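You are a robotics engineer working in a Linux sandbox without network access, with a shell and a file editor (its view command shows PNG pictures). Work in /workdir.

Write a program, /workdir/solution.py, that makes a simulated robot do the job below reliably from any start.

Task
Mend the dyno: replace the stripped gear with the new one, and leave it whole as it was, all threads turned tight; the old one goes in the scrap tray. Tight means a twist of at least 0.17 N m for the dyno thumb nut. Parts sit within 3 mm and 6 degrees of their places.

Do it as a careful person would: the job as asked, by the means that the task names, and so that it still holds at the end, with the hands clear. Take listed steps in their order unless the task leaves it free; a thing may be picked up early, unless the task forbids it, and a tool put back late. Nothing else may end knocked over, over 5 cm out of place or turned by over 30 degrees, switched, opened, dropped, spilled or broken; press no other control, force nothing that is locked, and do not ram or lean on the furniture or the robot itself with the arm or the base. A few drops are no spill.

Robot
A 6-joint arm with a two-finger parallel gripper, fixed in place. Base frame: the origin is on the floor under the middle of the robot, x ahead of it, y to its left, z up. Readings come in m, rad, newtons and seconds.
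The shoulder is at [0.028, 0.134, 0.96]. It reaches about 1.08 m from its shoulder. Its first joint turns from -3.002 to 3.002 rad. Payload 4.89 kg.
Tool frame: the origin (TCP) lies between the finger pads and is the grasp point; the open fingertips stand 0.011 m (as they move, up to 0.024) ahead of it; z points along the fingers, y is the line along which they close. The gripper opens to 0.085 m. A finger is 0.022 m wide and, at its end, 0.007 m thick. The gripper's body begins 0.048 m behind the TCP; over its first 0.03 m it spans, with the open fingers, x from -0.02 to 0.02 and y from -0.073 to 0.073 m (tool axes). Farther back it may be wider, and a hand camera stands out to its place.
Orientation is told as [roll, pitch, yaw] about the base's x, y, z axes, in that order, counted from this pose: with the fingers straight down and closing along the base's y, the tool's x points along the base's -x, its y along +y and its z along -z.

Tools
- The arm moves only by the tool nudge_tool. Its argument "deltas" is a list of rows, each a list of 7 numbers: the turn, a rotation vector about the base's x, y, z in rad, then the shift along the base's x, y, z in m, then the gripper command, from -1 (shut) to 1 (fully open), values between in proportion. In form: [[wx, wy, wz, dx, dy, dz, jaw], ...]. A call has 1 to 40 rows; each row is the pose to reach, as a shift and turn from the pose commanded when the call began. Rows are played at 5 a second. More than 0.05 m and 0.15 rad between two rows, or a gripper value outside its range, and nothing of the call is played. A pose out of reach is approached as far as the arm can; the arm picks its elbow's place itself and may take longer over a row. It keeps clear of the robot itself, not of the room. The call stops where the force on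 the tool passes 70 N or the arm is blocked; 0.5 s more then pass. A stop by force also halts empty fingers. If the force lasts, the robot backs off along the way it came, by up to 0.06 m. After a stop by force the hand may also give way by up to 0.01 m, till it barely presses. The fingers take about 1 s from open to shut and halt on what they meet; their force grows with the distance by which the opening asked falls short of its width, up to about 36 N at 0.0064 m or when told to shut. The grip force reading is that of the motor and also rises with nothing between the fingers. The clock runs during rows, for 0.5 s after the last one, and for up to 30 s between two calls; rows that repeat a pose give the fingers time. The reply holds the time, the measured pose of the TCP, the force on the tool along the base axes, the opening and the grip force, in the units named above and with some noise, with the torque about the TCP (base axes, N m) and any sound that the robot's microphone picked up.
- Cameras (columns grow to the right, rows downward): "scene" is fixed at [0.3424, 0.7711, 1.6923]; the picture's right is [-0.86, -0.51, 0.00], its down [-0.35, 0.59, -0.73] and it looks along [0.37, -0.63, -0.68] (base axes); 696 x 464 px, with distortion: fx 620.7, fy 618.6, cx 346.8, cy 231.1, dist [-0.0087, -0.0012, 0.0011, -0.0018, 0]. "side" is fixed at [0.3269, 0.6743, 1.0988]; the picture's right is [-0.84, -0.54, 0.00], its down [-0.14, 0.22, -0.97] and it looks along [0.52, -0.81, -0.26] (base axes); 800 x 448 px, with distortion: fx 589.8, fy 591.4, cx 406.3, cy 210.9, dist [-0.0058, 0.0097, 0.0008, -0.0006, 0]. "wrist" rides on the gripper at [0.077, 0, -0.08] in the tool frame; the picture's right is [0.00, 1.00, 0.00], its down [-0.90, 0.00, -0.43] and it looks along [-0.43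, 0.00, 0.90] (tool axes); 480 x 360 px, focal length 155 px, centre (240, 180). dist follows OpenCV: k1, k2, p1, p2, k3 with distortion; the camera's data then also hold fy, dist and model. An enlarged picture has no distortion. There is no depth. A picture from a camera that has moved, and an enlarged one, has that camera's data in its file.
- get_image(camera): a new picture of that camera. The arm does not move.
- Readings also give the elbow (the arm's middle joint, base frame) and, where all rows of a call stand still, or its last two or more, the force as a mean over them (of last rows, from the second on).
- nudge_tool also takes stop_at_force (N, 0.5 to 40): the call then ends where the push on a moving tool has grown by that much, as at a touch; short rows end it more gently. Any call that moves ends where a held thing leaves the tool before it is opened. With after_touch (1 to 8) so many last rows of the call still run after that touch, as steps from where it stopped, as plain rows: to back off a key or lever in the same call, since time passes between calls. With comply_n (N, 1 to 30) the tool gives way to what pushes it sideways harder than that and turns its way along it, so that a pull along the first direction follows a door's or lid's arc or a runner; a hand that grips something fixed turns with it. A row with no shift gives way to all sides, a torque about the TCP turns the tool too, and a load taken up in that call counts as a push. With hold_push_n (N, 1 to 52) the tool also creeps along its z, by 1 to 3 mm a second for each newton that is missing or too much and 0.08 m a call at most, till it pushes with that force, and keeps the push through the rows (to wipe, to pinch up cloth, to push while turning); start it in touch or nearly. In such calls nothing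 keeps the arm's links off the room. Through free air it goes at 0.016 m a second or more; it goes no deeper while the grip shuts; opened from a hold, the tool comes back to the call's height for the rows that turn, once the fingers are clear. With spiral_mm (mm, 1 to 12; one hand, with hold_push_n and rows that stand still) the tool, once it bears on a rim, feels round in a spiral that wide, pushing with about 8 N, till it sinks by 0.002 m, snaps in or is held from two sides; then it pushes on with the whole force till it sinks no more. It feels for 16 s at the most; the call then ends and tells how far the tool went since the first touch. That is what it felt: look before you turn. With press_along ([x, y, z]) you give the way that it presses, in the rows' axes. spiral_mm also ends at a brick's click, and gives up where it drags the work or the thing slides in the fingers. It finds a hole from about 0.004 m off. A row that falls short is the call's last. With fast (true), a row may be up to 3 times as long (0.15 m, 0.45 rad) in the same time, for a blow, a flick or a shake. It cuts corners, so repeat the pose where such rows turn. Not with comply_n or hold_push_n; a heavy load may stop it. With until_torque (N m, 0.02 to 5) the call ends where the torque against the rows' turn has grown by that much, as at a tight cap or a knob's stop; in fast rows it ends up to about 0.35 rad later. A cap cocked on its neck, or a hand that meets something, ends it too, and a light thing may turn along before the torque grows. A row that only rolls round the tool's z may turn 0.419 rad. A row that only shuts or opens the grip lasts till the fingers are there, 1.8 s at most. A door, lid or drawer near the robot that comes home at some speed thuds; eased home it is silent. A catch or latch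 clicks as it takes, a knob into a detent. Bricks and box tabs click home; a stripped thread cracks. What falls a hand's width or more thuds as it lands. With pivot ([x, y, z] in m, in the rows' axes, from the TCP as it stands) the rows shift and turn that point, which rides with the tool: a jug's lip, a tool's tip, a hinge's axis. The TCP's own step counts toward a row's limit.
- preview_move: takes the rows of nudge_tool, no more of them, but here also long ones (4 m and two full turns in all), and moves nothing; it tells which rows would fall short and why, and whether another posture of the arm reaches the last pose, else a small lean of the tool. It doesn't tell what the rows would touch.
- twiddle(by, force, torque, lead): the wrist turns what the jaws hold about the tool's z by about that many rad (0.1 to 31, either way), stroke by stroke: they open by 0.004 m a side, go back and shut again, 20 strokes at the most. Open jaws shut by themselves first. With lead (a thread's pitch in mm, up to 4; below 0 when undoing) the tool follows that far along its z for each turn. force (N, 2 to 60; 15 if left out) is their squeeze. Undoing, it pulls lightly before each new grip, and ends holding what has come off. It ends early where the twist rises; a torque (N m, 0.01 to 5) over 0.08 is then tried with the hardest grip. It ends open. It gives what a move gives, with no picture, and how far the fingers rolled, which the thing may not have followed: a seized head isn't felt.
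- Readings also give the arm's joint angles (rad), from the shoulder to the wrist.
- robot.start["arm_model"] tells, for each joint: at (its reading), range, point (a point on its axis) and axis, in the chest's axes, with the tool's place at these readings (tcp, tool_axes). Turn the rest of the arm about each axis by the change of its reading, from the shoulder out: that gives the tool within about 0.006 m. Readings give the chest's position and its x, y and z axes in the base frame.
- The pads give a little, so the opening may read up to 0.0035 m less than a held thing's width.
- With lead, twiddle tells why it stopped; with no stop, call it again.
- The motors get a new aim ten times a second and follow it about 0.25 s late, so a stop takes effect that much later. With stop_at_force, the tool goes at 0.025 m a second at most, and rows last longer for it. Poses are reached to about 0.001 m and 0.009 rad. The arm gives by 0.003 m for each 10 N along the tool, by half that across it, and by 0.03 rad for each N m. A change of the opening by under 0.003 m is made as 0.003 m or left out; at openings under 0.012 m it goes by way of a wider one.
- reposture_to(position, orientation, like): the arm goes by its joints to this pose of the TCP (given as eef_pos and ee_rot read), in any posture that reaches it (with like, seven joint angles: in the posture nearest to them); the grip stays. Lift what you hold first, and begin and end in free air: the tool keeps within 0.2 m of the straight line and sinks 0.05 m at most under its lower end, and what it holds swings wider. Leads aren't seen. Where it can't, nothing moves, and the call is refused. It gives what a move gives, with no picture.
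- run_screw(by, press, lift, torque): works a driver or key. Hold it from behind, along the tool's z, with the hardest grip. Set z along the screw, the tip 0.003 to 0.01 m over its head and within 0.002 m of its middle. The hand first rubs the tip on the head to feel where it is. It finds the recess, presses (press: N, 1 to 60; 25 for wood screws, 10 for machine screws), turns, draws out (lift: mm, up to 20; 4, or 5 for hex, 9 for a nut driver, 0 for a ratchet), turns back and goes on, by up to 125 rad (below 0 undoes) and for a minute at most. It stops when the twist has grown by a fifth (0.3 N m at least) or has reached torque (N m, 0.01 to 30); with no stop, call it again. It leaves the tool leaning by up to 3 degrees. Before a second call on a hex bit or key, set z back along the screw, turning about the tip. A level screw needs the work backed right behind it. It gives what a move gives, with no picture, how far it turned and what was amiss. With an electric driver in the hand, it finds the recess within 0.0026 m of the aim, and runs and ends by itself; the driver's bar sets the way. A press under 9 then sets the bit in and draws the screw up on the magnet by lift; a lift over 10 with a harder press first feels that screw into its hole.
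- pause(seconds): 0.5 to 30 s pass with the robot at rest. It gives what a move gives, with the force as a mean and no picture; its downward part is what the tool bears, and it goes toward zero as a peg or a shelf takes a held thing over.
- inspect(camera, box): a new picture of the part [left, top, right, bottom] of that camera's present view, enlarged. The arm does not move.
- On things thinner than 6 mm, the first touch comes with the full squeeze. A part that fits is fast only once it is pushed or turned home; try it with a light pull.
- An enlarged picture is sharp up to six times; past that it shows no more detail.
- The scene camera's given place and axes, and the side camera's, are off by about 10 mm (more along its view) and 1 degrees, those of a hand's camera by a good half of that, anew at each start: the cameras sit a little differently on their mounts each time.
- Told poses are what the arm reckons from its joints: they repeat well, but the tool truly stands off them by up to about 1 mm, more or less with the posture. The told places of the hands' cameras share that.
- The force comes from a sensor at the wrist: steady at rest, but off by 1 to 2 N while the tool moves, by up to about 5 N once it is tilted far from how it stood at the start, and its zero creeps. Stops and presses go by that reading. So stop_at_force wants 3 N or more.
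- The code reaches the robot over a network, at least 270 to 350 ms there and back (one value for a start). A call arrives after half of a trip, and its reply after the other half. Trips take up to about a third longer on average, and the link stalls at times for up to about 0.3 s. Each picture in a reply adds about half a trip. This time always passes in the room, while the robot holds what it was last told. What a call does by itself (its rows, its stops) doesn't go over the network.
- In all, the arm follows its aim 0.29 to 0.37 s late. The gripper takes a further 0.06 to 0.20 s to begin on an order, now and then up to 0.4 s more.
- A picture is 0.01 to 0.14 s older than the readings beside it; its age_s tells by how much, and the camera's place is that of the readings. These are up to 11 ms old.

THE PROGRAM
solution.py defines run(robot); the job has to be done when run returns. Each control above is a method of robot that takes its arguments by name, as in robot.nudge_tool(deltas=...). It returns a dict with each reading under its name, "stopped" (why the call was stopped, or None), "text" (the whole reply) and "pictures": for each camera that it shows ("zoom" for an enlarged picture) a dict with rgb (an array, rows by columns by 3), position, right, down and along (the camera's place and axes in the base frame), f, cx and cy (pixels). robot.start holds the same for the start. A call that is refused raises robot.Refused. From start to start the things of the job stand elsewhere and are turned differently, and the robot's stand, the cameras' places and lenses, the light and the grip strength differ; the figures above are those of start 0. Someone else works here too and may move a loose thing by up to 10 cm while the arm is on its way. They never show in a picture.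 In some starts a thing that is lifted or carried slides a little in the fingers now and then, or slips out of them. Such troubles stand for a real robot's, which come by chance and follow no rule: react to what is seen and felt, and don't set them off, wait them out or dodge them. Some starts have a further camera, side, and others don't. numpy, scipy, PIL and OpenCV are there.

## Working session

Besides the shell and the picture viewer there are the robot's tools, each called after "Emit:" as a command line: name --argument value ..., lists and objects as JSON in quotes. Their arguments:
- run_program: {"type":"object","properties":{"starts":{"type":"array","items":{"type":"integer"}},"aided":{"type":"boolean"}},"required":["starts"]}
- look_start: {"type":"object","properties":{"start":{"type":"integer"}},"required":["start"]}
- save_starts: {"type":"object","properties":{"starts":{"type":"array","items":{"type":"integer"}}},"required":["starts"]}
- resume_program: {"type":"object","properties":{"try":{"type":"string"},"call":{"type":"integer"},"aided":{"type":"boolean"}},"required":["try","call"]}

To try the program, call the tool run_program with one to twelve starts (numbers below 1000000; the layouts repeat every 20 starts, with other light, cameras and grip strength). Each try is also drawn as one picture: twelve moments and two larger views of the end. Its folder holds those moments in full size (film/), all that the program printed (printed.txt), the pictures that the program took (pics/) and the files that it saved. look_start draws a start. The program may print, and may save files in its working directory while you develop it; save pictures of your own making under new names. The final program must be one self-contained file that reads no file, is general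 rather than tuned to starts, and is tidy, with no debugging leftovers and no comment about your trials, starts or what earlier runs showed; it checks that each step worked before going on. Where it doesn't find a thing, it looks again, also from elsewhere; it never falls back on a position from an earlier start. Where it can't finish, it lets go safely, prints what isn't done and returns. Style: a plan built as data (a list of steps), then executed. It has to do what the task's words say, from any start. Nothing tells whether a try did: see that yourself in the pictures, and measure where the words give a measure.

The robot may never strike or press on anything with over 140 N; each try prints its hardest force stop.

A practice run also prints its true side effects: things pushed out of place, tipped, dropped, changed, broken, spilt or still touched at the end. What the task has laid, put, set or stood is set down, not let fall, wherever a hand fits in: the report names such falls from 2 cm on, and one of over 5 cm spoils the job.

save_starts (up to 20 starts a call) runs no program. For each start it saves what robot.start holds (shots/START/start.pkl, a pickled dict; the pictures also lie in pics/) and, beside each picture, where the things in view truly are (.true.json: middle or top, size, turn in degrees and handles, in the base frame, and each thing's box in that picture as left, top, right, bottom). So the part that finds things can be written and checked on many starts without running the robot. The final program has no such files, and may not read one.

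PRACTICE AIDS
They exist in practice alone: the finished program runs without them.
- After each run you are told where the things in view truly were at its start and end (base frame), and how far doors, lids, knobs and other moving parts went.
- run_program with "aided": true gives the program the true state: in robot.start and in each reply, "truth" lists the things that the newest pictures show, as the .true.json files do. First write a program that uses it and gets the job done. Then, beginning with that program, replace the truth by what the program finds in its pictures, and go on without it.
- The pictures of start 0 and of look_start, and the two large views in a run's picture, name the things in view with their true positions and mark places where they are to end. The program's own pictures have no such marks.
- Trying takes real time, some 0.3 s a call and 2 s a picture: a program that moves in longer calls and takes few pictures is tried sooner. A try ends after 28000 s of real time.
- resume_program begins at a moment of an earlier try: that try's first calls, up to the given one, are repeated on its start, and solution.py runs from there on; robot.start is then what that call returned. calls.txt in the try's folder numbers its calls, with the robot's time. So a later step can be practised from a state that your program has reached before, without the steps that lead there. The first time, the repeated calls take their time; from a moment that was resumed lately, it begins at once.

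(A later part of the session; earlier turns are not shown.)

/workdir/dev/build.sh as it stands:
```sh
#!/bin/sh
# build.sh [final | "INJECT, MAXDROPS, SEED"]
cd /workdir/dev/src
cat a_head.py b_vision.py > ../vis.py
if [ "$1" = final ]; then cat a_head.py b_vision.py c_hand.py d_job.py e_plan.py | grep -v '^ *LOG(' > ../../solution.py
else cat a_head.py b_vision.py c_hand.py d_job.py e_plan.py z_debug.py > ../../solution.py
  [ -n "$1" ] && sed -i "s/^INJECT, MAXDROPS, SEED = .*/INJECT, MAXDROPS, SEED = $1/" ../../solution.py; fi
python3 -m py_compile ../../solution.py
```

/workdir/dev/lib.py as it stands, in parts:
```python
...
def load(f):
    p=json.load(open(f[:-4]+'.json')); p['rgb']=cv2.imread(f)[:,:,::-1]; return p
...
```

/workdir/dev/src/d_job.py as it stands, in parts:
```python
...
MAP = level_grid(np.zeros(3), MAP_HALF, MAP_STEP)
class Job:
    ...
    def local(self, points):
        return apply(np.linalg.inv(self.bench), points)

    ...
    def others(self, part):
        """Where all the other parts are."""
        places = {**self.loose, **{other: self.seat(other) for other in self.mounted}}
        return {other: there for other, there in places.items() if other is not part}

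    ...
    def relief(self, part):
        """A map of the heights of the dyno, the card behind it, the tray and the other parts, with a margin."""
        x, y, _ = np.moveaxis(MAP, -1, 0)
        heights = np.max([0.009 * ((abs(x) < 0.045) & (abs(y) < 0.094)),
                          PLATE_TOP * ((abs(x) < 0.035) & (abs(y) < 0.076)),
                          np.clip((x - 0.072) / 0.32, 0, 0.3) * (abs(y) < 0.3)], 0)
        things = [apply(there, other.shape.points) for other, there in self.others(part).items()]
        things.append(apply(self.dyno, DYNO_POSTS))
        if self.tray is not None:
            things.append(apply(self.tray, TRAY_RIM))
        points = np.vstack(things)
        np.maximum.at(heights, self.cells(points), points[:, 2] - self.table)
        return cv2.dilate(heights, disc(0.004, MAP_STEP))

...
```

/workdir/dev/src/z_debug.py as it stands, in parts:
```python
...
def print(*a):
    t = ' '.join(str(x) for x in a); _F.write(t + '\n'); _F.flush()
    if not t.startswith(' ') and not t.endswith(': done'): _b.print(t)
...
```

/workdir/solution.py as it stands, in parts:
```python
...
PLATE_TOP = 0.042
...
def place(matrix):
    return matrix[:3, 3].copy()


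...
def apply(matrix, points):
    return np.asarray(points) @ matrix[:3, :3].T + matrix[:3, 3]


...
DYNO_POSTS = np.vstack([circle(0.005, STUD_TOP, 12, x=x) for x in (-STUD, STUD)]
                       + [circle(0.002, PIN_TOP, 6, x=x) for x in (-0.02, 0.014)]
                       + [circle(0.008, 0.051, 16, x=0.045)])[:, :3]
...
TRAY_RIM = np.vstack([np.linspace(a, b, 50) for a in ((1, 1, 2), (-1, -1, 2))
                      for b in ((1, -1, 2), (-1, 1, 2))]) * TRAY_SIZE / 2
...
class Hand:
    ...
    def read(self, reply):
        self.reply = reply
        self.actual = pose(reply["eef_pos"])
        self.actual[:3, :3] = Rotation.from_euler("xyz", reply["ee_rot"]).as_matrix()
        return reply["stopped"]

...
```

```bash
cd /workdir; python3 - <<'E'
import json,numpy as np
for s in range(20):
    T={}
    for c in ('scene','side','wrist'):
        try: d=json.load(open(f'shots/{s}/pics/000_{c}.true.json'))
        except: continue
        for t in d['things']: T[t['name']]=t
    if s==0:
        for k,t in T.items(): print(k,{a:b for a,b in t.items() if a not in('box','name')})
    dy=[t for k,t in T.items() if k in('dyno','motor dyno') or k.endswith('dyno')][0]
    c=np.array(dy['centre'])
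    f=lambda n:[(np.round((np.array(t['centre'])-c)[:2]*1e3).astype(int).tolist(),t['yaw']) for k,t in T.items() if n in k]
    print(s,dy['centre'][:2],'card',f('leaflet'),'tray',f('tray'),'gear',f('new gear'),[k for k in T if not any(w in k for w in('dyno','gear','tray','bridge','flywheel'))])
E
```

```text
new gear {'centre': [0.727, 0.253, 0.749], 'size': [0.046, 0.046, 0.019], 'yaw': 157.0, 'tilt': 0, 'foot_top_z': [0.74, 0.759]}
brass flywheel {'centre': [0.815, 0.075, 0.792], 'size': [0.047, 0.047, 0.019], 'yaw': -90.0, 'tilt': 0, 'foot_top_z': [0.783, 0.802]}
bearing bridge {'centre': [0.815, 0.095, 0.807], 'size': [0.154, 0.024, 0.008], 'yaw': -90.0, 'tilt': 0, 'foot_top_z': [0.803, 0.811]}
dyno thumb nut {'centre': [0.815, 0.03, 0.818], 'size': [0.025, 0.025, 0.013], 'yaw': -90.0, 'tilt': 0, 'foot_top_z': [0.811, 0.824]}
stripped gear {'centre': [0.815, 0.109, 0.792], 'size': [0.046, 0.046, 0.019], 'yaw': -90.0, 'tilt': 0, 'foot_top_z': [0.783, 0.802]}
scrap tray inside {'top': [0.828, -0.211, 0.744], 'size': [0.11, 0.09], 'yaw': -75.0}Traceback (most recent call last):
  File "<stdin>", line 10, in <module>
IndexError: list index out of range
```

View /workdir/runs/020_start12/film.png

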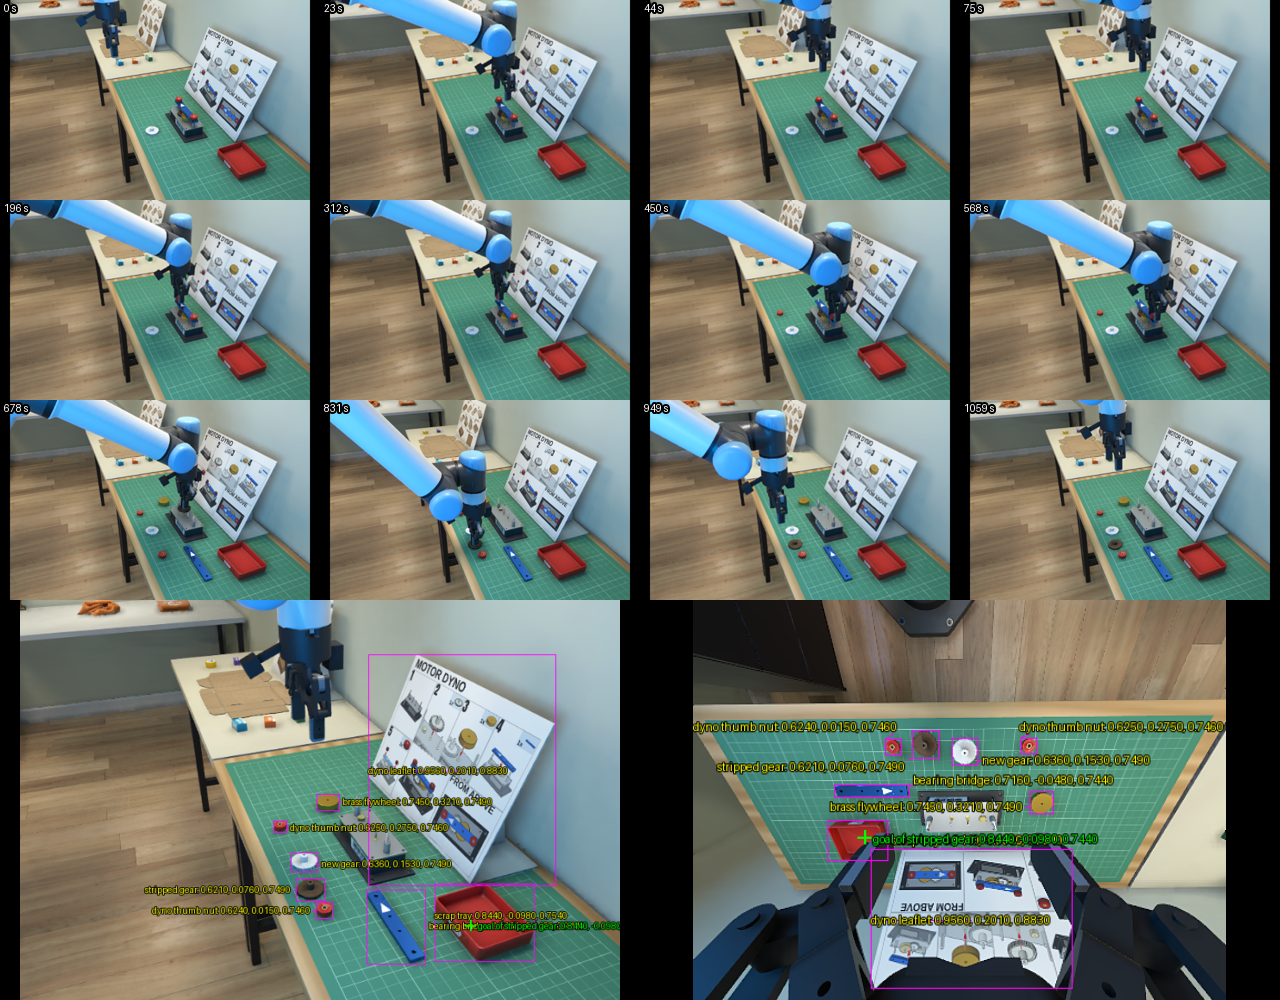

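```bash
cd /workdir; python3 - <<'E'
import json,numpy as np
for s in range(20):
    T={}
    for c in ('scene','side','wrist'):
        try: d=json.load(open(f'shots/{s}/pics/000_{c}.true.json'))
        except: continue
        for t in d['things']: T[t['name']]=t
    if s==0:
        for k,t in T.items(): print(k,{a:b for a,b in t.items() if a not in('box','name')})
    c=np.array(T['bearing bridge']['centre'])
    f=lambda n:[(np.round((np.array(t.get('centre',t.get('top')))-c)[:2]*1e3).astype(int).tolist(),t['yaw']) for k,t in T.items() if n in k and 'inside' not in k]
    print(s,c[:2],'card',f('leaflet'),'tray',f('tray'),'gear',f('new gear'),[k for k in T if not any(w in k for w in('dyno','gear','tray','bridge','flywheel'))])
E
```

```text
new gear {'centre': [0.727, 0.253, 0.749], 'size': [0.046, 0.046, 0.019], 'yaw': 157.0, 'tilt': 0, 'foot_top_z': [0.74, 0.759]}
brass flywheel {'centre': [0.815, 0.075, 0.792], 'size': [0.047, 0.047, 0.019], 'yaw': -90.0, 'tilt': 0, 'foot_top_z': [0.783, 0.802]}
bearing bridge {'centre': [0.815, 0.095, 0.807], 'size': [0.154, 0.024, 0.008], 'yaw': -90.0, 'tilt': 0, 'foot_top_z': [0.803, 0.811]}
dyno thumb nut {'centre': [0.815, 0.03, 0.818], 'size': [0.025, 0.025, 0.013], 'yaw': -90.0, 'tilt': 0, 'foot_top_z': [0.811, 0.824]}
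stripped gear {'centre': [0.815, 0.109, 0.792], 'size': [0.046, 0.046, 0.019], 'yaw': -90.0, 'tilt': 0, 'foot_top_z': [0.783, 0.802]}
scrap tray inside {'top': [0.828, -0.211, 0.744], 'size': [0.11, 0.09], 'yaw': -75.0}
0 [0.815 0.095] card [] tray [] gear [([-88, 158], 157.0)] []
1 [0.715 0.095] card [] tray [] gear [([-127, 197], -166.0)] []
2 [0.815 0.195] card [] tray [] gear [([-10, 169], 130.0)] []
3 [0.815 0.145] card [] tray [] gear [([-115, 88], -179.0)] []
4 [0.715 0.095] card [([165, 2], -96.0)] tray [] gear [([-161, 199], 145.0)] []
5 [ 0.765 -0.005] card [] tray [] gear [([-33, 175], 151.0)] []
6 [0.765 0.045] card [([157, 4], -92.0)] tray [([-78, -275], -108.0)] gear [([-9, 166], -87.0)] []
7 [0.815 0.095] card [] tray [] gear [([-1, -128], 155.0)] []
8 [0.765 0.145] card [([174, -14], -93.0)] tray [] gear [([28, 161], 62.0)] []
9 [0.815 0.095] card [] tray [] gear [([-55, 213], 71.0)] []
10 [0.765 0.045] card [([151, 21], -91.0)] tray [] gear [([11, 188], -63.0)] []
11 [0.715 0.095] card [([178, -85], -86.0)] tray [] gear [([-69, 163], 65.0)] []
12 [0.765 0.145] card [] tray [] gear [([-129, 8], -49.0)] []
13 [0.715 0.095] card [([179, -15], -88.0)] tray [] gear [([-116, 30], 141.0)] []
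14 [0.765 0.095] card [] tray [] gear [([44, 213], 83.0)] []
15 [0.765 0.195] card [([142, 58], -86.0)] tray [] gear [([-138, 153], 49.0)] []
16 [0.765 0.045] card [] tray [([-102, -204], -117.0)] gear [([-63, 162], 91.0)] []
17 [0.665 0.195] card [([196, -5], -90.0)] tray [] gear [([42, 183], 13.0)] []
18 [ 0.815 -0.005] card [] tray [] gear [([6, 240], -6.0)] []
19 [0.665 0.145] card [([157, 37], -85.0)] tray [([-52, -193], -131.0)] gear [([2, 155], 10.0)] []
```

```bash
cd /workdir; python3 - <<'E'
import json,numpy as np,glob,re
# tray inside + card from any truth in dbg logs
for s in range(20):
    T={}
    for c in ('scene','side','wrist'):
        try: d=json.load(open(f'shots/{s}/pics/000_{c}.true.json'))
        except: continue
        for t in d['things']: T[t['name']]=t
    c=np.array(T['bearing bridge']['centre'])
    card=[(t['centre'],t['yaw'],t['size']) for k,t in T.items() if 'leaflet' in k]
    if not card:
        for f in glob.glob(f'runs/*_start{s}/pics/*.true.json'):
            for t in json.load(open(f))['things']:
                if 'leaflet' in t['name']: card=[(t['centre'],t['yaw'],t['size'])]
            if card: break
    tr=T.get('scrap tray inside')
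    print(s,'card',card and (np.round((card[0][0]-c)[:2]*1e3),card[0][1],card[0][2]),'tray',tr and (np.round((tr['top']-c)[:2]*1e3),tr['yaw']))
E
grep -h "leaflet" runs/0*/dbg.txt | sort | uniq | head -30
```

```text
0 card [] tray (array([  13., -306.]), -75.0)
1 card [] tray (array([ -49., -253.]), -86.0)
2 card [] tray (array([ -53., -208.]), -127.0)
3 card [] tray (array([ -38., -201.]), -130.0)
4 card (array([165.,   2.]), -96.0, [0.42, 0.145, 0.287]) tray (array([ -19., -321.]), -94.0)
5 card [] tray (array([ -68., -204.]), -94.0)
6 card (array([157.,   4.]), -92.0, [0.42, 0.145, 0.287]) tray (array([ -78., -275.]), -108.0)
7 card [] tray (array([ -30., -255.]), -65.0)
8 card (array([174., -14.]), -93.0, [0.42, 0.145, 0.287]) tray (array([ -37., -339.]), -79.0)
9 card [] tray (array([ 114., -315.]), -115.0)
10 card (array([151.,  21.]), -91.0, [0.42, 0.145, 0.287]) tray (array([  26., -321.]), -72.0)
11 card (array([178., -85.]), -86.0, [0.42, 0.145, 0.287]) tray (array([ -67., -301.]), -114.0)
12 card [] tray (array([  79., -243.]), -88.0)
13 card (array([179., -15.]), -88.0, [0.42, 0.145, 0.287]) tray (array([  53., -326.]), -102.0)
14 card [] tray (array([ -79., -186.]), -88.0)
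15 card (array([142.,  58.]), -86.0, [0.42, 0.145, 0.287]) tray (array([ -54., -318.]), -62.0)
16 card [] tray (array([-102., -204.]), -117.0)
17 card (array([196.,  -5.]), -90.0, [0.42, 0.145, 0.287]) tray (array([  19., -217.]), -57.0)
18 card [] tray (array([  -6., -313.]), -128.0)
19 card (array([157.,  37.]), -85.0, [0.42, 0.145, 0.287]) tray (array([ -52., -193.]), -131.0)
        T dyno leaflet [0.88, 0.097, 0.883] -96.0 0 [0.74, 1.027]
        T dyno leaflet [0.89, 0.095, 0.883] -95.0 0 [0.74, 1.027]
        T dyno leaflet [0.893, 0.01, 0.883] -86.0 0 [0.74, 1.027]
        T dyno leaflet [0.938, -0.039, 0.883] -87.0 0 [0.74, 1.027]
        T dyno leaflet [0.939, 0.131, 0.883] -93.0 0 [0.74, 1.027]
        T dyno leaflet [0.954, 0.128, 0.883] -91.0 0 [0.74, 1.027]
        T dyno leaflet [0.956, 0.201, 0.883] -90.0 0 [0.74, 1.027]
        T dyno leaflet [0.966, 0.137, 0.883] -86.0 0 [0.74, 1.027]
        T dyno leaflet [1.008, 0.088, 0.883] -89.0 0 [0.74, 1.027]
```

```bash
cd /workdir; python3 - <<'E'
p='dev/src/d_job.py'; s=open(p).read()
old=s[s.index("        x, y, _ = np.moveaxis(MAP, -1, 0)\n        heights = np.max([0.009"):s.index("        points = np.vstack(things)")]
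new='''        x, y, _ = np.moveaxis(MAP, -1, 0)
        card = np.clip((x - 0.072) / 0.32, 0, 0.3) * (abs(y) < 0.3)
        things = [apply(there, other.shape.points) for other, there in self.others(part).items()]
        things.append(apply(self.dyno, DYNO_POSTS))
        if self.tray is not None:
            things.append(apply(self.tray, TRAY_RIM))
            card *= np.linalg.norm(MAP - self.local(place(self.tray)), axis=-1) > 0.085     # not where the tray stands
        heights = np.max([card, 0.009 * ((abs(x) < 0.045) & (abs(y) < 0.094)),
                          PLATE_TOP * ((abs(x) < 0.035) & (abs(y) < 0.076))], 0)
'''
s=s.replace(old,new); open(p,'w').write(s)
E
dev/build.sh "{'red':0.5,'blue':0.5,'brass':0.5,'white':0.5,'brown':0.5}, 2, 1"; grep -n "^INJECT" solution.py
```

```text
1223:INJECT, MAXDROPS, SEED = {'red':0.5,'blue':0.5,'brass':0.5,'white':0.5,'brown':0.5}, 2, 1
```

Emit:
run_program --starts '[12,9,0,1,2,4,5,6]' --aided true

```text
start 12: the program ran to its end; ended at 557 s after 154 calls; force stops 0; side effects: none; picture: runs/021_start12/film.png
truly, at the start (base frame, m): new gear middle [0.636, 0.153, 0.749], turned -49.0 degrees; brass flywheel middle [0.765, 0.125, 0.792], turned -90.0 degrees; bearing bridge middle [0.765, 0.145, 0.807], turned -90.0 degrees; dyno thumb nut middle [0.765, 0.21, 0.818], turned -90.0 degrees; dyno thumb nut middle [0.765, 0.08, 0.818], turned -90.0 degrees; stripped gear middle [0.765, 0.159, 0.792], turned -90.0 degrees; scrap tray inside top [0.844, -0.098, 0.744], turned -88.0 degrees
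truly, at the end (base frame, m): 
take off the first nut: it slipped out of the fingers
take off the first nut: the fingers missed it
take off the first nut: the fingers missed it
take off the first nut: the hand met something on its way
take off the first nut: the hand met something on its way
take off the first nut: the hand met something on its way
Not done: take off the first nut; take off the second nut; take off the bridge; take off the flywheel; put the stripped gear in the scrap tray; fit the new gear; fit the flywheel; fit the bridge; put on the first nut; tighten the first nut; put on the second nut; tighten the second nut

start 9: the program ran to its end; ended at 1679 s after 384 calls; force stops 0; side effects: none; picture: runs/021_start9/film.png
truly, at the start (base frame, m): new gear middle [0.76, 0.308, 0.749], turned 71.0 degrees; brass flywheel middle [0.815, 0.075, 0.792], turned -90.0 degrees; bearing bridge middle [0.815, 0.095, 0.807], turned -90.0 degrees; dyno thumb nut middle [0.815, 0.16, 0.818], turned -90.0 degrees; dyno thumb nut middle [0.815, 0.03, 0.818], turned -90.0 degrees; stripped gear middle [0.815, 0.109, 0.792], turned -90.0 degrees; scrap tray inside top [0.929, -0.22, 0.744], turned -115.0 degrees
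truly, at the end (base frame, m): new gear middle [0.815, 0.109, 0.792], turned 71.0 degrees; brass flywheel middle [0.815, 0.075, 0.792], turned -90.0 degrees; bearing bridge middle [0.815, 0.096, 0.807], turned -91.0 degrees; dyno thumb nut middle [0.815, 0.16, 0.818], turned -115.0 degrees; dyno thumb nut middle [0.815, 0.03, 0.818], turned -119.0 degrees; stripped gear middle [0.928, -0.219, 0.753], turned -90.0 degrees; scrap tray inside top [0.929, -0.22, 0.744], turned -115.0 degrees; dyno leaflet middle [0.989, 0.104, 0.883], turned -88.0 degrees
take off the first nut: it slipped out of the fingers
take off the second nut: it slipped out of the fingers
tighten the first nut: the nut is not tight
The dyno is mended.

start 0: the program ran to its end; ended at 1789 s after 421 calls; force stops 0; side effects: none; picture: runs/021_start0/film.png
truly, at the start (base frame, m): new gear middle [0.727, 0.253, 0.749], turned 157.0 degrees; brass flywheel middle [0.815, 0.075, 0.792], turned -90.0 degrees; bearing bridge middle [0.815, 0.095, 0.807], turned -90.0 degrees; dyno thumb nut middle [0.815, 0.16, 0.818], turned -90.0 degrees; dyno thumb nut middle [0.815, 0.03, 0.818], turned -90.0 degrees; stripped gear middle [0.815, 0.109, 0.792], turned -90.0 degrees; scrap tray inside top [0.828, -0.211, 0.744], turned -75.0 degrees
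truly, at the end (base frame, m): new gear middle [0.815, 0.109, 0.792], turned 150.0 degrees; brass flywheel middle [0.815, 0.075, 0.792], turned -90.0 degrees; bearing bridge middle [0.815, 0.096, 0.807], turned -90.0 degrees; dyno thumb nut middle [0.815, 0.16, 0.818], turned -111.0 degrees; dyno thumb nut middle [0.815, 0.03, 0.818], turned -154.0 degrees; stripped gear middle [0.829, -0.211, 0.753], turned -90.0 degrees; scrap tray inside top [0.828, -0.211, 0.744], turned -75.0 degrees; dyno leaflet middle [0.992, 0.038, 0.883], turned -88.0 degrees; scrap tray middle [0.828, -0.211, 0.754], turned -75.0 degrees
take off the first nut: it slipped out of the fingers
take off the second nut: it slipped out of the fingers
fit the new gear: the fingers missed it
tighten the second nut: the nut is not tight
The dyno is mended.

start 1: the program ran to its end; ended at 1717 s after 423 calls; force stops 0; side effects: none; picture: runs/021_start1/film.png
truly, at the start (base frame, m): new gear middle [0.588, 0.292, 0.749], turned -166.0 degrees; brass flywheel middle [0.715, 0.075, 0.792], turned -90.0 degrees; bearing bridge middle [0.715, 0.095, 0.807], turned -90.0 degrees; dyno thumb nut middle [0.715, 0.16, 0.818], turned -90.0 degrees; dyno thumb nut middle [0.715, 0.03, 0.818], turned -90.0 degrees; stripped gear middle [0.715, 0.109, 0.792], turned -90.0 degrees; scrap tray inside top [0.666, -0.158, 0.744], turned -86.0 degrees
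truly, at the end (base frame, m): new gear middle [0.715, 0.109, 0.792], turned -178.0 degrees; brass flywheel middle [0.715, 0.075, 0.792], turned -90.0 degrees; bearing bridge middle [0.715, 0.095, 0.807], turned -90.0 degrees; dyno thumb nut middle [0.715, 0.16, 0.818], turned -116.0 degrees; dyno thumb nut middle [0.715, 0.03, 0.818], turned -119.0 degrees; stripped gear middle [0.667, -0.157, 0.753], turned -92.0 degrees; scrap tray inside top [0.666, -0.158, 0.744], turned -86.0 degrees; dyno leaflet middle [0.886, 0.107, 0.883], turned -91.0 degrees; scrap tray middle [0.666, -0.158, 0.754], turned -86.0 degrees
take off the first nut: it slipped out of the fingers
take off the flywheel: it slipped out of the fingers
take off the flywheel: it slipped out of the fingers
put the stripped gear in the scrap tray: it slipped out of the fingers
fit the flywheel: it slipped out of the fingers
The dyno is mended.

start 2: the program ran to its end; ended at 1595 s after 370 calls; force stops 0; side effects: none; picture: runs/021_start2/film.png
truly, at the start (base frame, m): new gear middle [0.805, 0.364, 0.749], turned 130.0 degrees; brass flywheel middle [0.815, 0.175, 0.792], turned -90.0 degrees; bearing bridge middle [0.815, 0.195, 0.807], turned -90.0 degrees; dyno thumb nut middle [0.815, 0.26, 0.818], turned -90.0 degrees; dyno thumb nut middle [0.815, 0.13, 0.818], turned -90.0 degrees; stripped gear middle [0.815, 0.209, 0.792], turned -90.0 degrees; scrap tray inside top [0.762, -0.013, 0.744], turned -127.0 degrees
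truly, at the end (base frame, m): new gear middle [0.815, 0.209, 0.792], turned 135.0 degrees; brass flywheel middle [0.815, 0.175, 0.792], turned -90.0 degrees; bearing bridge middle [0.815, 0.196, 0.807], turned -90.0 degrees; dyno thumb nut middle [0.815, 0.26, 0.818], turned -117.0 degrees; dyno thumb nut middle [0.815, 0.13, 0.818], turned -107.0 degrees; stripped gear middle [0.763, -0.013, 0.753], turned -90.0 degrees; scrap tray inside top [0.762, -0.013, 0.744], turned -127.0 degrees; dyno leaflet middle [0.959, 0.214, 0.883], turned -95.0 degrees; scrap tray middle [0.762, -0.013, 0.754], turned -127.0 degrees
take off the second nut: it slipped out of the fingers
fit the new gear: it slipped out of the fingers
fit the new gear: the fingers missed it
The dyno is mended.

start 4: the program ran to its end; ended at 1716 s after 384 calls; force stops 0; side effects: none; picture: runs/021_start4/film.png
truly, at the start (base frame, m): new gear middle [0.554, 0.294, 0.749], turned 145.0 degrees; brass flywheel middle [0.715, 0.075, 0.792], turned -90.0 degrees; bearing bridge middle [0.715, 0.095, 0.807], turned -90.0 degrees; dyno thumb nut middle [0.715, 0.16, 0.818], turned -90.0 degrees; dyno thumb nut middle [0.715, 0.03, 0.818], turned -90.0 degrees; stripped gear middle [0.715, 0.109, 0.792], turned -90.0 degrees; scrap tray inside top [0.696, -0.226, 0.744], turned -94.0 degrees; dyno leaflet middle [0.88, 0.097, 0.883], turned -96.0 degrees
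truly, at the end (base frame, m): new gear middle [0.715, 0.109, 0.792], turned 145.0 degrees; brass flywheel middle [0.715, 0.075, 0.792], turned -90.0 degrees; bearing bridge middle [0.715, 0.095, 0.807], turned -90.0 degrees; dyno thumb nut middle [0.715, 0.16, 0.818], turned -26.0 degrees; dyno thumb nut middle [0.715, 0.03, 0.818], turned -116.0 degrees; stripped gear middle [0.697, -0.226, 0.753], turned -90.0 degrees; scrap tray inside top [0.696, -0.226, 0.744], turned -94.0 degrees; dyno leaflet middle [0.88, 0.097, 0.883], turned -96.0 degrees; scrap tray middle [0.696, -0.226, 0.754], turned -94.0 degrees
take off the first nut: it slipped out of the fingers
take off the bridge: it slipped out of the fingers
The dyno is mended.

start 5: the program ran to its end; ended at 1701 s after 562 calls; force stops 0; side effects: none; picture: runs/021_start5/film.png
truly, at the start (base frame, m): new gear middle [0.732, 0.17, 0.749], turned 151.0 degrees; brass flywheel middle [0.765, -0.025, 0.792], turned -90.0 degrees; bearing bridge middle [0.765, -0.005, 0.807], turned -90.0 degrees; dyno thumb nut middle [0.765, 0.06, 0.818], turned -90.0 degrees; dyno thumb nut middle [0.765, -0.07, 0.818], turned -90.0 degrees; stripped gear middle [0.765, 0.009, 0.792], turned -90.0 degrees; scrap tray inside top [0.697, -0.209, 0.744], turned -94.0 degrees
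truly, at the end (base frame, m): new gear middle [0.732, 0.17, 0.749], turned 151.0 degrees; brass flywheel middle [0.765, -0.025, 0.792], turned -90.0 degrees; bearing bridge middle [0.765, -0.005, 0.807], turned -90.0 degrees; dyno thumb nut middle [0.626, 0.126, 0.746], turned -90.0 degrees; dyno thumb nut middle [0.149, -0.065, 0.052], turned 102.0 degrees; stripped gear middle [0.765, 0.009, 0.792], turned -90.0 degrees; scrap tray inside top [0.697, -0.209, 0.744], turned -94.0 degrees; dyno leaflet middle [0.938, -0.039, 0.883], turned -87.0 degrees; scrap tray middle [0.697, -0.209, 0.754], turned -94.0 degrees
take off the first nut: it slipped out of the fingers
take off the second nut: it slipped out of the fingers
take off the second nut: the nut at the arrow's tail is not to be seen
take off the second nut: the nut at the arrow's tail is not to be seen
take off the second nut: the nut at the arrow's tail is not to be seen
take off the second nut: the nut at the arrow's tail is not to be seen
take off the second nut: the nut at the arrow's tail is not to be seen
Not done: take off the second nut; take off the bridge; take off the flywheel; put the stripped gear in the scrap tray; fit the new gear; fit the flywheel; fit the bridge; put on the first nut; tighten the first nut; put on the second nut; tighten the second nut

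start 6: the program ran to its end; ended at 725 s after 226 calls; force stops 1, the hardest at 70 N; side effects: dyno nut on the floor; picture: runs/021_start6/film.png
truly, at the start (base frame, m): new gear middle [0.756, 0.211, 0.749], turned -87.0 degrees; brass flywheel middle [0.765, 0.025, 0.792], turned -90.0 degrees; bearing bridge middle [0.765, 0.045, 0.807], turned -90.0 degrees; dyno thumb nut middle [0.765, 0.11, 0.818], turned -90.0 degrees; dyno thumb nut middle [0.765, -0.02, 0.818], turned -90.0 degrees; stripped gear middle [0.765, 0.059, 0.792], turned -90.0 degrees; scrap tray inside top [0.687, -0.23, 0.744], turned -108.0 degrees; dyno leaflet middle [0.922, 0.049, 0.883], turned -92.0 degrees; scrap tray middle [0.687, -0.23, 0.754], turned -108.0 degrees
truly, at the end (base frame, m): new gear middle [0.756, 0.211, 0.749], turned -87.0 degrees; brass flywheel middle [0.765, 0.025, 0.792], turned -90.0 degrees; bearing bridge middle [0.765, 0.045, 0.807], turned -90.0 degrees; dyno thumb nut middle [0.28, 0.14, 0.006], turned -142.0 degrees; dyno thumb nut middle [0.765, -0.02, 0.818], turned -80.0 degrees; stripped gear middle [0.765, 0.059, 0.792], turned -90.0 degrees; scrap tray inside top [0.687, -0.23, 0.744], turned -108.0 degrees; dyno leaflet middle [0.922, 0.049, 0.883], turned -92.0 degrees; scrap tray middle [0.687, -0.23, 0.754], turned -108.0 degrees
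take off the first nut: it slipped out of the fingers
take off the first nut: it slipped out of the fingers
take off the first nut: the hand met something on its way
take off the first nut: it slipped out of the fingers
take off the first nut: it slipped out of the fingers
take off the first nut: it slipped out of the fingers
Not done: take off the first nut; take off the second nut; take off the bridge; take off the flywheel; put the stripped gear in the scrap tray; fit the new gear; fit the flywheel; fit the bridge; put on the first nut; tighten the first nut; put on the second nut; tighten the second nut
```

```bash
cd /workdir; python3 dev/sum.py 021 | cut -c1-1500
```

```text
021_start0 35:whi.33/0 inject !![take off the first nut: it slipped out of the fingers] 67:red.48/0 nut(0.6,-25.9|0.53) laid-1.1 inject !![take off the second nut: it slipped out of the fingers] 112:red.31/179 T(2mm,180) RIGHT-0.005 -0.873 0.053 laid-1.1 133:red.25/89 T(2mm,90) RIGHT0.000 -0.873 -0.532 laid-1.2 154:red.45/0 nut(0.1,-26.0|0.55) laid-0.9 laid-1.4 laid-0.9 laid-0.8 214:bro.39/2 scr2.6 224:whi.35/0 !![fit the new gear: the fingers missed it] 242:whi.34/0 new(0.4,-32.5|0.38) new(0.7,-32.5|0.28) gap0 seat(-0.0,0.4|0.31) 265:bra.55/0 fly(-0.2,-31.5|0.72) fly(-0.0,-30.9|0.58) gap1 seat(-0.2,0.1|0.46) 288:blu.62/0 bri(-0.3,-25.1|0.86) bri(0.6,-25.8|0.67) gap-0 seat(0.6,0.6|0.76) 311:red.47/0 nut(0.1,-25.1|0.53) nut(-0.0,-25.4|0.52) gap0 seat(0.4,-0.1|0.52) twist 0.320/6 seat(0.5,-0.2|0.50) 358:red.47/0 nut(0.2,-25.6|0.55) nut(0.8,-26.4|0.53) gap-0 seat(0.2,-0.2|0.53) twist 0.200/5 !![tighten the second nut: the nut is not tight] twist 0.280/0 seat(0.1,-0.1|0.51) !![The dyno is mended.]
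021_start1 35:whi.39/0 inject !![take off the first nut: it slipped out of the fingers] 67:red.46/0 nut(0.1,-25.7|0.51) laid-1.3 laid-1.1 laid-1.7 !![take off the flywheel: it slipped out of the fingers] 132:bra.59/0 fly(-0.3,-31.8|0.72) !![take off the flywheel: it slipped out of the fingers] 154:bra.57/0 fly(0.1,-31.8|0.70) laid-1.0 inject !![put the stripped gear in the scrap tray: it slipped out of the fingers] 191:bro.40/0 scr0.0 201:bro.39/0 last.24 str(-0.3,-32.8|0.26) laid-0.8 226:bro0.1/0 T(242mm,0) 235:bro.38/2 scr2.1 245:whi.39/0 new(-0.4,-32.9|0.41) new(0.1,-33.3|0.28) gap-0 seat(-0.2,-0.1|0.26) 268:bra.55/0 fly(-0.2,-31.5|0.73) !![fit the flywheel: it slipped out of the fingers] 288:bra.53/0 fly(-0.1,-32.0|0.73) fly(-0.2,-31.5|0.58) gap1 seat(-0.7,-0.2|0.47) 311:blu.55/0 bri(0.1,-25.1|0.84) bri(0.2,-25.1|0.65) gap0 seat(0.3,-0.3|0.72) 334:red.46/0 nut(-0.2,-25.4|0.51) nut(-0.1,-25.5|0.49) gap0 seat(0.3,-0.4|0.50) twist 0.300/6 seat(0.2,-0.4|0.49) 382:red.43/0 nut(-0.0,-25.1|0.51) nut(-0.1,-25.4|0.50) gap0 seat(0.2,-0.3|0.50) twist 0.320/6 seat(0.3,-0.2|0.49) !![The dyno is mended.]
021_start12 35:whi.41/0 inject !![take off the first nut: it slipped out of the fingers] 69:red.30/179 T(2mm,180) RIGHT0.005 0.873 1.101 !![take off the first nut: the fingers missed it] 90:red.29/179 T(2mm,180) RIGHT-0.009 0.873 0.865 !![take off the first nut: the fingers missed it] 111:red.30/179 T(2mm,180) RIGHT0.005 0.873 0.878 !![take off the first nut: the hand met something on its way] 129:red.29/179 T(2mm,180) RIGHT0.009 -0.873 -0.227 !![take off the first nut: the hand met something on its way] 147:red.29/179 T(2mm,180) RIGHT0.008 -0.873 -0.878 !![take off the first nut: the hand met something on its way] !![Not done: take off the first nut; take off the second nut; take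 off th]
021_start2 35:whi.36/0 laid-1.8 inject !![take off the second nut: it slipped out of the fingers] 92:red.47/0 nut(-0.4,-25.6|0.53) laid-1.2 laid-1.6 laid-0.8 laid-1.2 152:bro.39/2 scr2.6 162:whi.36/0 new(0.1,-33.3|0.38) inject !![fit the new gear: it slipped out of the fingers] seat(3.9,0.3|0.08) 184:whi.38/0 !![fit the new gear: the fingers missed it] 202:whi.37/0 new(0.2,-33.1|0.39) new(0.0,-32.7|0.35) gap26 spiral seat(-0.2,0.1|0.27) 226:bra.54/0 fly(-0.3,-31.6|0.69) fly(-0.6,-31.2|0.54) gap1 seat(-0.4,0.1|0.48) 249:blu.59/0 bri(-0.6,-25.0|0.82) bri(0.2,-25.6|0.66) gap-0 seat(0.4,0.8|0.74) 272:red.47/0 nut(0.0,-25.8|0.52) nut(-0.1,-26.1|0.51) gap0 seat(0.1,-0.0|0.50) twist 0.290/6 seat(0.2,0.1|0.49) 321:red.46/0 nut(0.3,-25.8|0.52) nut(0.1,-25.8|0.51) gap0 seat(-0.0,0.2|0.51) twist 0.260/5 seat(-0.1,0.1|0.49) !![The dyno is mended.]
021_start4 35:whi.28/0 inject !![take off the first nut: it slipped out of the fingers] 69:red.45/0 nut(0.0,-25.5|0.49) laid-1.3 laid-1.4 inject !![take off the bridge: it slipped out of the fingers] 125:blu.46/19 T(4mm,16) RIGHTNone 139:blu.64/0 bri(-0.5,-25.2|0.81) laid-1.1 laid-1.0 laid-0.8 188:bro.27/3 scr2.2 198:whi.30/0 new(-0.0,-32.9|0.35) new(0.2,-32.9|0.30) gap-0 seat(-0.6,-0.3|0.23) 221:bra.51/0 fly(-0.5,-32.0|0.65) fly(-1.2,-30.6|0.50) gap1 seat(-0.3,0.1|0.48) 244:blu.52/0 bri(-0.5,-24.6|0.83) bri(-0.1,-24.2|0.58) gap1 seat(-0.3,0.5|0.72) 267:red.46/0 last.07 279:red.02/84 T(161mm,0) 288:red.06/62 T(236mm,0) 299:red.44/0 nut(-0.1,-25.9|0.49) nut(-0.1,-25.4|0.49) gap1 seat(0.3,0.1|0.48) twist 0.340/6 seat(0.1,0.1|0.47) 346:red.44/0 nut(0.5,-25.8|0.52) nut(-0.3,-25.3|0.51) gap1 seat(0.4,0.1|0.49) twist 0.290/6 seat(0.3,0.1|0.48) !![The dyno is mended.]
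021_start5 35:whi.35/0 inject !![take off the first nut: it slipped out of the fingers] 69:red.05/76 T(156mm,0) 78:red.05/116 T(207mm,0) 89:red.03/70 T(210mm,0) 99:red.40/4 RIGHT0.016 0.000 0.065 laid-0.8 119:red.45/0 nut(-0.9,-25.6|0.51) laid-1.2 inject !![take off the second nut: it slipped out of the fingers] 164:red.05/106 T(278mm,0) 173:red.09/112 183:red0.0/70 T(226mm,0) 194:red.02/156 204:red0.0/71 T(137mm,0) 215:red.04/90 T(302mm,0) 226:red.13/71 T(393mm,0) 237:red.09/76 T(393mm,0) !![take off the second nut: the nut at the arrow's tail is not to be seen] 253:red.05/106 T(278mm,0) 262:red.11/115 T(393mm,0) 272:red0.0/120 283:red.02/164 T(382mm,0) 293:red0.0/56 T(199mm,0) 304:red.03/76 315:red.13/70 T(393mm,0) !![take off the second nut: the nut at the arrow's tail is not to be seen] 333:red.06/76 342:red.10/117 352:red0.0/76 363:red.02/151 T(381mm,0) 373:red0.0/122 T(198mm,0) 384:red.03/87 395:red.13/70 !![take off the second nut: the nut at the arrow's tail is not to be seen] 413:red.05/102 T(278mm,0) 422:red.11/63 T(327mm,0) 432:red0.0/75 T(227mm,0) 443:red.02/160 T(382mm,0) 453:red0.0/56 464:red.03/87 T(301mm,0) 475:red.13/70 T(394mm,0) !![take off the second nut: the nut at the arrow's tail is not to be seen] 493:red.05/106 T(278mm,0) 502:red.10/64 T(326mm,0) 512:red0.0/112 T(222mm,0) 523:red.02/167 T(382mm,0) 533:red0.0/56 544:red.03/88 T(304mm,0) 555:red.12/71 !![take off the second nut: the nut at the arrow's tail is not to be seen] !![Not done: take off the se
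021_start6 35:whi.40/0 inject !![take off the first nut: it slipped out of the fingers] 69:red.06/78 T(199mm,0) 78:red.03/93 T(181mm,0) 88:red.29/2 RIGHT-0.000 0.000 -0.028 inject !![take off the first nut: it slipped out of the fingers] 109:red.06/68 T(202mm,0) 118:red.08/71 T(275mm,0) 128:red.34/2 RIGHT-0.003 0.000 -0.055 !![take off the first nut: the hand met something on its way] !![take off the first nut: it slipped out of the fingers] seat(-3.4,1.4|0.07) 153:red.06/77 T(200mm,0) 162:red.09/71 T(276mm,0) 172:red.32/2 RIGHT0.002 0.000 0.018 !![take off the first nut: it slipped out of the fingers] seat(-2.1,-0.9|0.05) 195:red.06/76 T(200mm,0) 204:red.09/64 T(273mm,0) 214:red.32/2 RIGHT0.004 0.000 0.173 !![take off the first nut: it slipped out of the fingers] seat(-1.9,-0.9|0.06) !![Not done: take off the first nut; take off the second nut; take off th]
021_start9 35:whi.36/0 inject !![take off the first nut: it slipped out of the fingers] 69:red.44/0 nut(-0.1,-25.7|0.50) laid-1.0 inject !![take off the second nut: it slipped out of the fingers] 112:red.43/0 RIGHT0.000 -0.349 -0.000 laid-1.1 133:red.45/0 nut(-0.3,-25.7|0.52) laid-1.2 laid-1.6 laid-1.0 laid-0.9 193:bro.31/1 scr2.6 203:whi.36/0 new(0.0,-32.7|0.38) new(-0.5,-32.2|0.30) gap1 seat(-0.1,0.3|0.26) 226:bra.50/0 fly(-0.2,-31.9|0.67) fly(-0.6,-31.0|0.55) gap1 seat(0.0,0.2|0.44) 249:blu.58/0 bri(-0.3,-25.1|0.84) bri(-0.1,-25.4|0.61) gap0 seat(-0.6,0.5|0.69) 272:red.45/0 nut(-0.4,-25.0|0.51) nut(-0.7,-25.2|0.49) gap1 seat(0.4,0.0|0.49) twist 0.090/5 !![tighten the first nut: the nut is not tight] twist 0.290/0 seat(0.4,-0.0|0.47) 344:red.45/0 nut(-0.0,-25.4|0.52) nut(-0.2,-25.2|0.51) gap1 seat(0.3,0.1|0.49) twist 0.300/6 seat(0.1,-0.0|0.47) !![The dyno is mended.]
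```

```bash
cd /workdir; grep -v "T \(new\|brass\|bear\|strip\|dyno leaf\|scrap\)" runs/021_start12/dbg.txt | cut -c1-170 | head -70
```

```text
find the dyno: done
feel the table's height: done
    #21 dyno <765.2 144.2 740.1|0.000 0.000 1.570> [-0.68  3.02 10.09 -2.1   9.57 -6.83]
measure the dyno: done
find the scrap tray: done
    #35 examine white <635.7 152.5 740.1|0.000 0.000 0.000> 0.410 0.000
    #35 truth 1 0 [0.636, 0.153, 0.749]
find the new gear: done
    #54 inject [-26.25  65.   120.  ]
take off the first nut: it slipped out of the fingers
    #54 trouble
        T dyno thumb nut [0.71, 0.339, 0.746] -27.0 180 [0.74, 0.753]
        T dyno thumb nut [0.765, 0.08, 0.818] -90.0 0 [0.811, 0.824]
        T hand <700.7 209.4 840.8|0.002 -0.002 0.005> 333.4
    #69 examine red <710.7 338.8 752.2|3.123 -0.015 2.144> 0.305 178.642
    #69 truth 2 180 [0.71, 0.339, 0.746]
    #69 right <716.4 349.9 765.4|0.005 0.873 1.101> 0.025
take off the first nut: the fingers missed it
    #74 trouble
        T dyno thumb nut [0.71, 0.339, 0.746] -27.0 180 [0.74, 0.753]
        T dyno thumb nut [0.765, 0.08, 0.818] -90.0 0 [0.811, 0.824]
        T hand <716.1 341.8 810.2|-0.017 0.846 1.050> 379.2
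    #90 examine red <710.9 338.8 752.0|3.124 0.000 2.094> 0.298 179.009
    #90 truth 2 180 [0.71, 0.339, 0.746]
    #90 right <718.8 348.3 765.5|-0.009 0.873 0.865> 0.025
take off the first nut: the fingers missed it
    #95 trouble
        T dyno thumb nut [0.71, 0.339, 0.746] -27.0 180 [0.74, 0.753]
        T dyno thumb nut [0.765, 0.08, 0.818] -90.0 0 [0.811, 0.824]
        T hand <712.2 327.7 811.9|-0.052 0.808 0.784> 426.4
    #111 examine red <710.8 338.7 752.4|-3.140 -0.011 1.048> 0.304 179.374
    #111 truth 2 180 [0.71, 0.339, 0.746]
    #111 right <718.7 348.2 765.4|0.005 0.873 0.878> 0.025
take off the first nut: the hand met something on its way
    #115 trouble
        T dyno thumb nut [0.71, 0.339, 0.746] -27.0 180 [0.74, 0.753]
        T dyno thumb nut [0.765, 0.08, 0.818] -90.0 0 [0.811, 0.824]
        T hand <706.4 326.9 763.5|-0.016 0.841 0.838> 468.1
    #129 examine red <710.8 338.9 752.3|3.134 -0.010 3.096> 0.299 179.319
    #129 truth 2 180 [0.71, 0.339, 0.746]
    #129 right <698.8 341.6 770.1|0.009 -0.873 -0.227> 0.025
take off the first nut: the hand met something on its way
    #133 trouble
        T dyno thumb nut [0.711, 0.34, 0.746] -27.0 180 [0.74, 0.753]
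        T dyno thumb nut [0.765, 0.08, 0.818] -90.0 0 [0.811, 0.824]
        T hand <689.2 326.8 771.9|0.039 -0.901 -0.260> 509.3
    #147 examine red <711.5 338.9 752.5|-3.132 -0.009 1.048> 0.297 179.265
    #147 truth 2 180 [0.711, 0.34, 0.746]
    #147 right <703.6 348.4 770.1|0.008 -0.873 -0.878> 0.025
take off the first nut: the hand met something on its way
    #151 trouble
        T dyno thumb nut [0.71, 0.339, 0.747] -27.0 180 [0.74, 0.753]
        T dyno thumb nut [0.765, 0.08, 0.818] -90.0 0 [0.811, 0.824]
        T hand <698.3 340.7 770.9|0.033 -0.889 -0.900> 550.4
let go: done
take the hand away: done
Not done: take off the first nut; take off the second nut; take off the bridge; take off the flywheel; put the stripped gear in the scrap tray; fit the new gear; fit the 
```

```bash
cd /workdir; sed -n '70,75p;91,95p;112,115p;130,133p' runs/021_start12/log.txt | cut -c1-280; echo; sed -n '113,122p' runs/021_start0/log.txt | cut -c1-280
```

```text
70 367 nud 14x[   0.      0.      0.      0.89 -264.55  110.      1.  ]  -> p[0.725, 0.1446, 1.0007] r[-0.003, 0.0, -0.004] F[0.0, 0.8, 0.4] T[-0.09, 0.02, -0.01] w0.0848 ff0  
71 get_image {'camera': 'wrist'}
72 371 nud 16x[  -0.47    0.78    1.03   -8.86  205.66 -204.68   -0.04]  -> p[0.7157, 0.3341, 0.8846] r[-0.05, 0.812, 0.982] F[1.4, -2.1, 1.2] T[0.34, 0.11, -0.19] w0.0409 ff0  
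73 377 nud 27x[ -0.02   0.03   0.04   0.33   7.9  -74.59  -0.04] {'stop_at_force': 6} -> p[0.7161, 0.3417, 0.8102] r[-0.016, 0.838, 1.053] F[1.1, -1.5, 1.3] T[0.3, 0.07, -0.14] w0.0409 ff0  
74 379 nud 3x[ 0.  0.  0.  0.  0.  0. -1.]  -> p[0.7161, 0.3418, 0.8102] r[-0.017, 0.846, 1.05] F[1.2, -1.7, 0.7] T[0.25, 0.12, -0.17] w0.0000 ff20  
75 get_image {'camera': 'scene'}
91 416 nud 14x[   0.      0.      0.      1.07 -273.5   110.      1.  ]  -> p[0.7193, 0.1313, 0.9747] r[0.003, -0.018, -0.017] F[-0.6, 0.7, -0.2] T[-0.1, -0.08, -0.02] w0.0851 ff0  
92 get_image {'camera': 'wrist'}
93 420 nud 14x[  -0.39    0.81    0.81   -6.41  204.03 -204.61   -0.04]  -> p[0.7126, 0.3216, 0.8578] r[-0.059, 0.794, 0.764] F[1.5, -1.8, 1.0] T[0.3, 0.12, -0.19] w0.0409 ff0  
94 424 nud 17x[ -0.01   0.02   0.02   1.55   6.67 -45.58  -0.04] {'stop_at_force': 6} -> p[0.7121, 0.3277, 0.8119] r[-0.052, 0.808, 0.784] F[1.6, -2.1, 0.8] T[0.32, 0.14, -0.24] w0.0409 ff0  
95 426 nud 3x[ 0.  0.  0.  0.  0.  0. -1.]  -> p[0.7122, 0.3277, 0.8119] r[-0.052, 0.808, 0.784] F[1.6, -2.0, 0.7] T[0.3, 0.13, -0.21] w0.0000 ff20  
112 462 nud 14x[   0.      0.      0.      1.71 -272.61  110.      1.  ]  -> p[0.7124, 0.1219, 0.9737] r[0.009, -0.039, -0.026] F[-0.1, 0.5, 0.6] T[-0.07, -0.01, 0.0] w0.0851 ff0  
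113 get_image {'camera': 'wrist'}
114 466 nud 15x[  -0.38    0.82    0.82   -6.48  203.94 -204.69   -0.04]  -> p[0.7057, 0.3251, 0.7689] r[-0.014, 0.833, 0.839] F[1.3, -1.9, 0.8] T[0.29, 0.09, -0.19] w0.0409 ff0  
115 468 nud 10x[ -0.01   0.01   0.01   3.26   5.77 -23.37  -0.04] {'stop_at_force': 6} -> p[0.7064, 0.3269, 0.7635] r[-0.016, 0.841, 0.838] F[1.0, -2.7, 2.4] T[0.34, 0.16, -0.21] w0.0409 ff0 row 5: TOUCH 
130 503 nud 14x[   0.      0.      0.      1.34 -273.13  110.      1.  ]  -> p[0.7145, 0.1281, 0.9748] r[0.007, -0.028, -0.016] F[-0.7, 0.6, 0.4] T[-0.08, -0.08, -0.01] w0.0851 ff0  
131 get_image {'camera': 'wrist'}
132 508 nud 14x[  -0.09   -0.87   -0.21  -26.46  197.38 -199.97   -0.04]  -> p[0.6881, 0.326, 0.7756] r[0.04, -0.895, -0.26] F[-0.5, 1.3, 0.9] T[-0.13, 0.09, -0.15] w0.0409 ff0  
133 509 nud 10x[ -0.     0.01   0.     2.67   3.91 -23.87  -0.04] {'stop_at_force': 6} -> p[0.6892, 0.3268, 0.7719] r[0.039, -0.901, -0.26] F[-0.9, 1.7, 2.0] T[-0.13, -0.01, -0.19] w0.0409 ff0 row 4: TOUCH 

113 697 nud 7x[  0.     0.     0.    16.19 -13.13 110.     1.  ]  -> p[0.775, 0.0951, 0.999] r[0.0, 0.002, 0.002] F[-0.3, -0.1, -0.8] T[0.02, -0.04, 0.01] w0.0848 ff0  
114 get_image {'camera': 'wrist'}
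115 702 nud 12x[   0.02   -0.87    0.05  -41.53  -66.76 -200.02   -0.04]  -> p[0.7338, 0.0286, 0.7991] r[-0.005, -0.869, 0.052] F[-0.5, -0.7, 0.4] T[0.09, 0.01, -0.01] w0.0413 ff0  
116 705 nud 11x[ -0.    -0.     0.    -0.19   0.02 -29.56  -0.04] {'stop_at_force': 6} -> p[0.7338, 0.0285, 0.7691] r[-0.009, -0.876, 0.056] F[-0.2, -0.5, 0.7] T[0.04, 0.07, -0.02] w0.0413 ff0  
117 707 nud 3x[ 0.  0.  0.  0.  0.  0. -1.]  -> p[0.7338, 0.0285, 0.7692] r[-0.009, -0.876, 0.056] F[-0.2, -0.7, 0.5] T[0.06, 0.05, -0.02] w0.0253 ff35  
118 714 nud 29x[  0.42   1.71  -0.42 -36.85 -76.08  24.81  -1.  ]  -> p[0.6969, -0.0474, 0.7947] r[0.004, 0.869, -0.52] F[-0.9, 1.2, -0.9] T[-0.11, 0.01, 0.13] w0.0253 ff36  
119 716 nud 6x[  0.   0.   0.   0.   0. -22.  -1.] {'stop_at_force': 5} -> p[0.6968, -0.0475, 0.7725] r[0.004, 0.869, -0.52] F[-1.2, 1.3, -0.7] T[-0.11, -0.03, 0.14] w0.0253 ff36  
120 720 nud 22x[  0.   0.   0.   0.   0. -20.  -1.] {'stop_at_force': 4} -> p[0.6971, -0.0475, 0.7637] r[0.002, 0.869, -0.522] F[-1.1, 1.3, -0.2] T[-0.12, 0.0, 0.14] w0.0253 ff36 row 13: TOUCH 
121 722 nud 3x[ 0.    0.    0.    0.    0.    0.   -0.04]  -> p[0.6971, -0.0475, 0.7637] r[0.002, 0.869, -0.52] F[-0.8, 1.4, -0.8] T[-0.12, 0.02, 0.16] w0.0406 ff0  
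122 723 nud 3x[  0.     0.     0.    19.88 -11.52  19.28  -0.04]  -> p[0.7167, -0.0587, 0.783] r[0.001, 0.871, -0.522] F[-1.3, 1.5, -1.4] T[-0.1, 0.06, 0.13] w0.0406 ff0  
```

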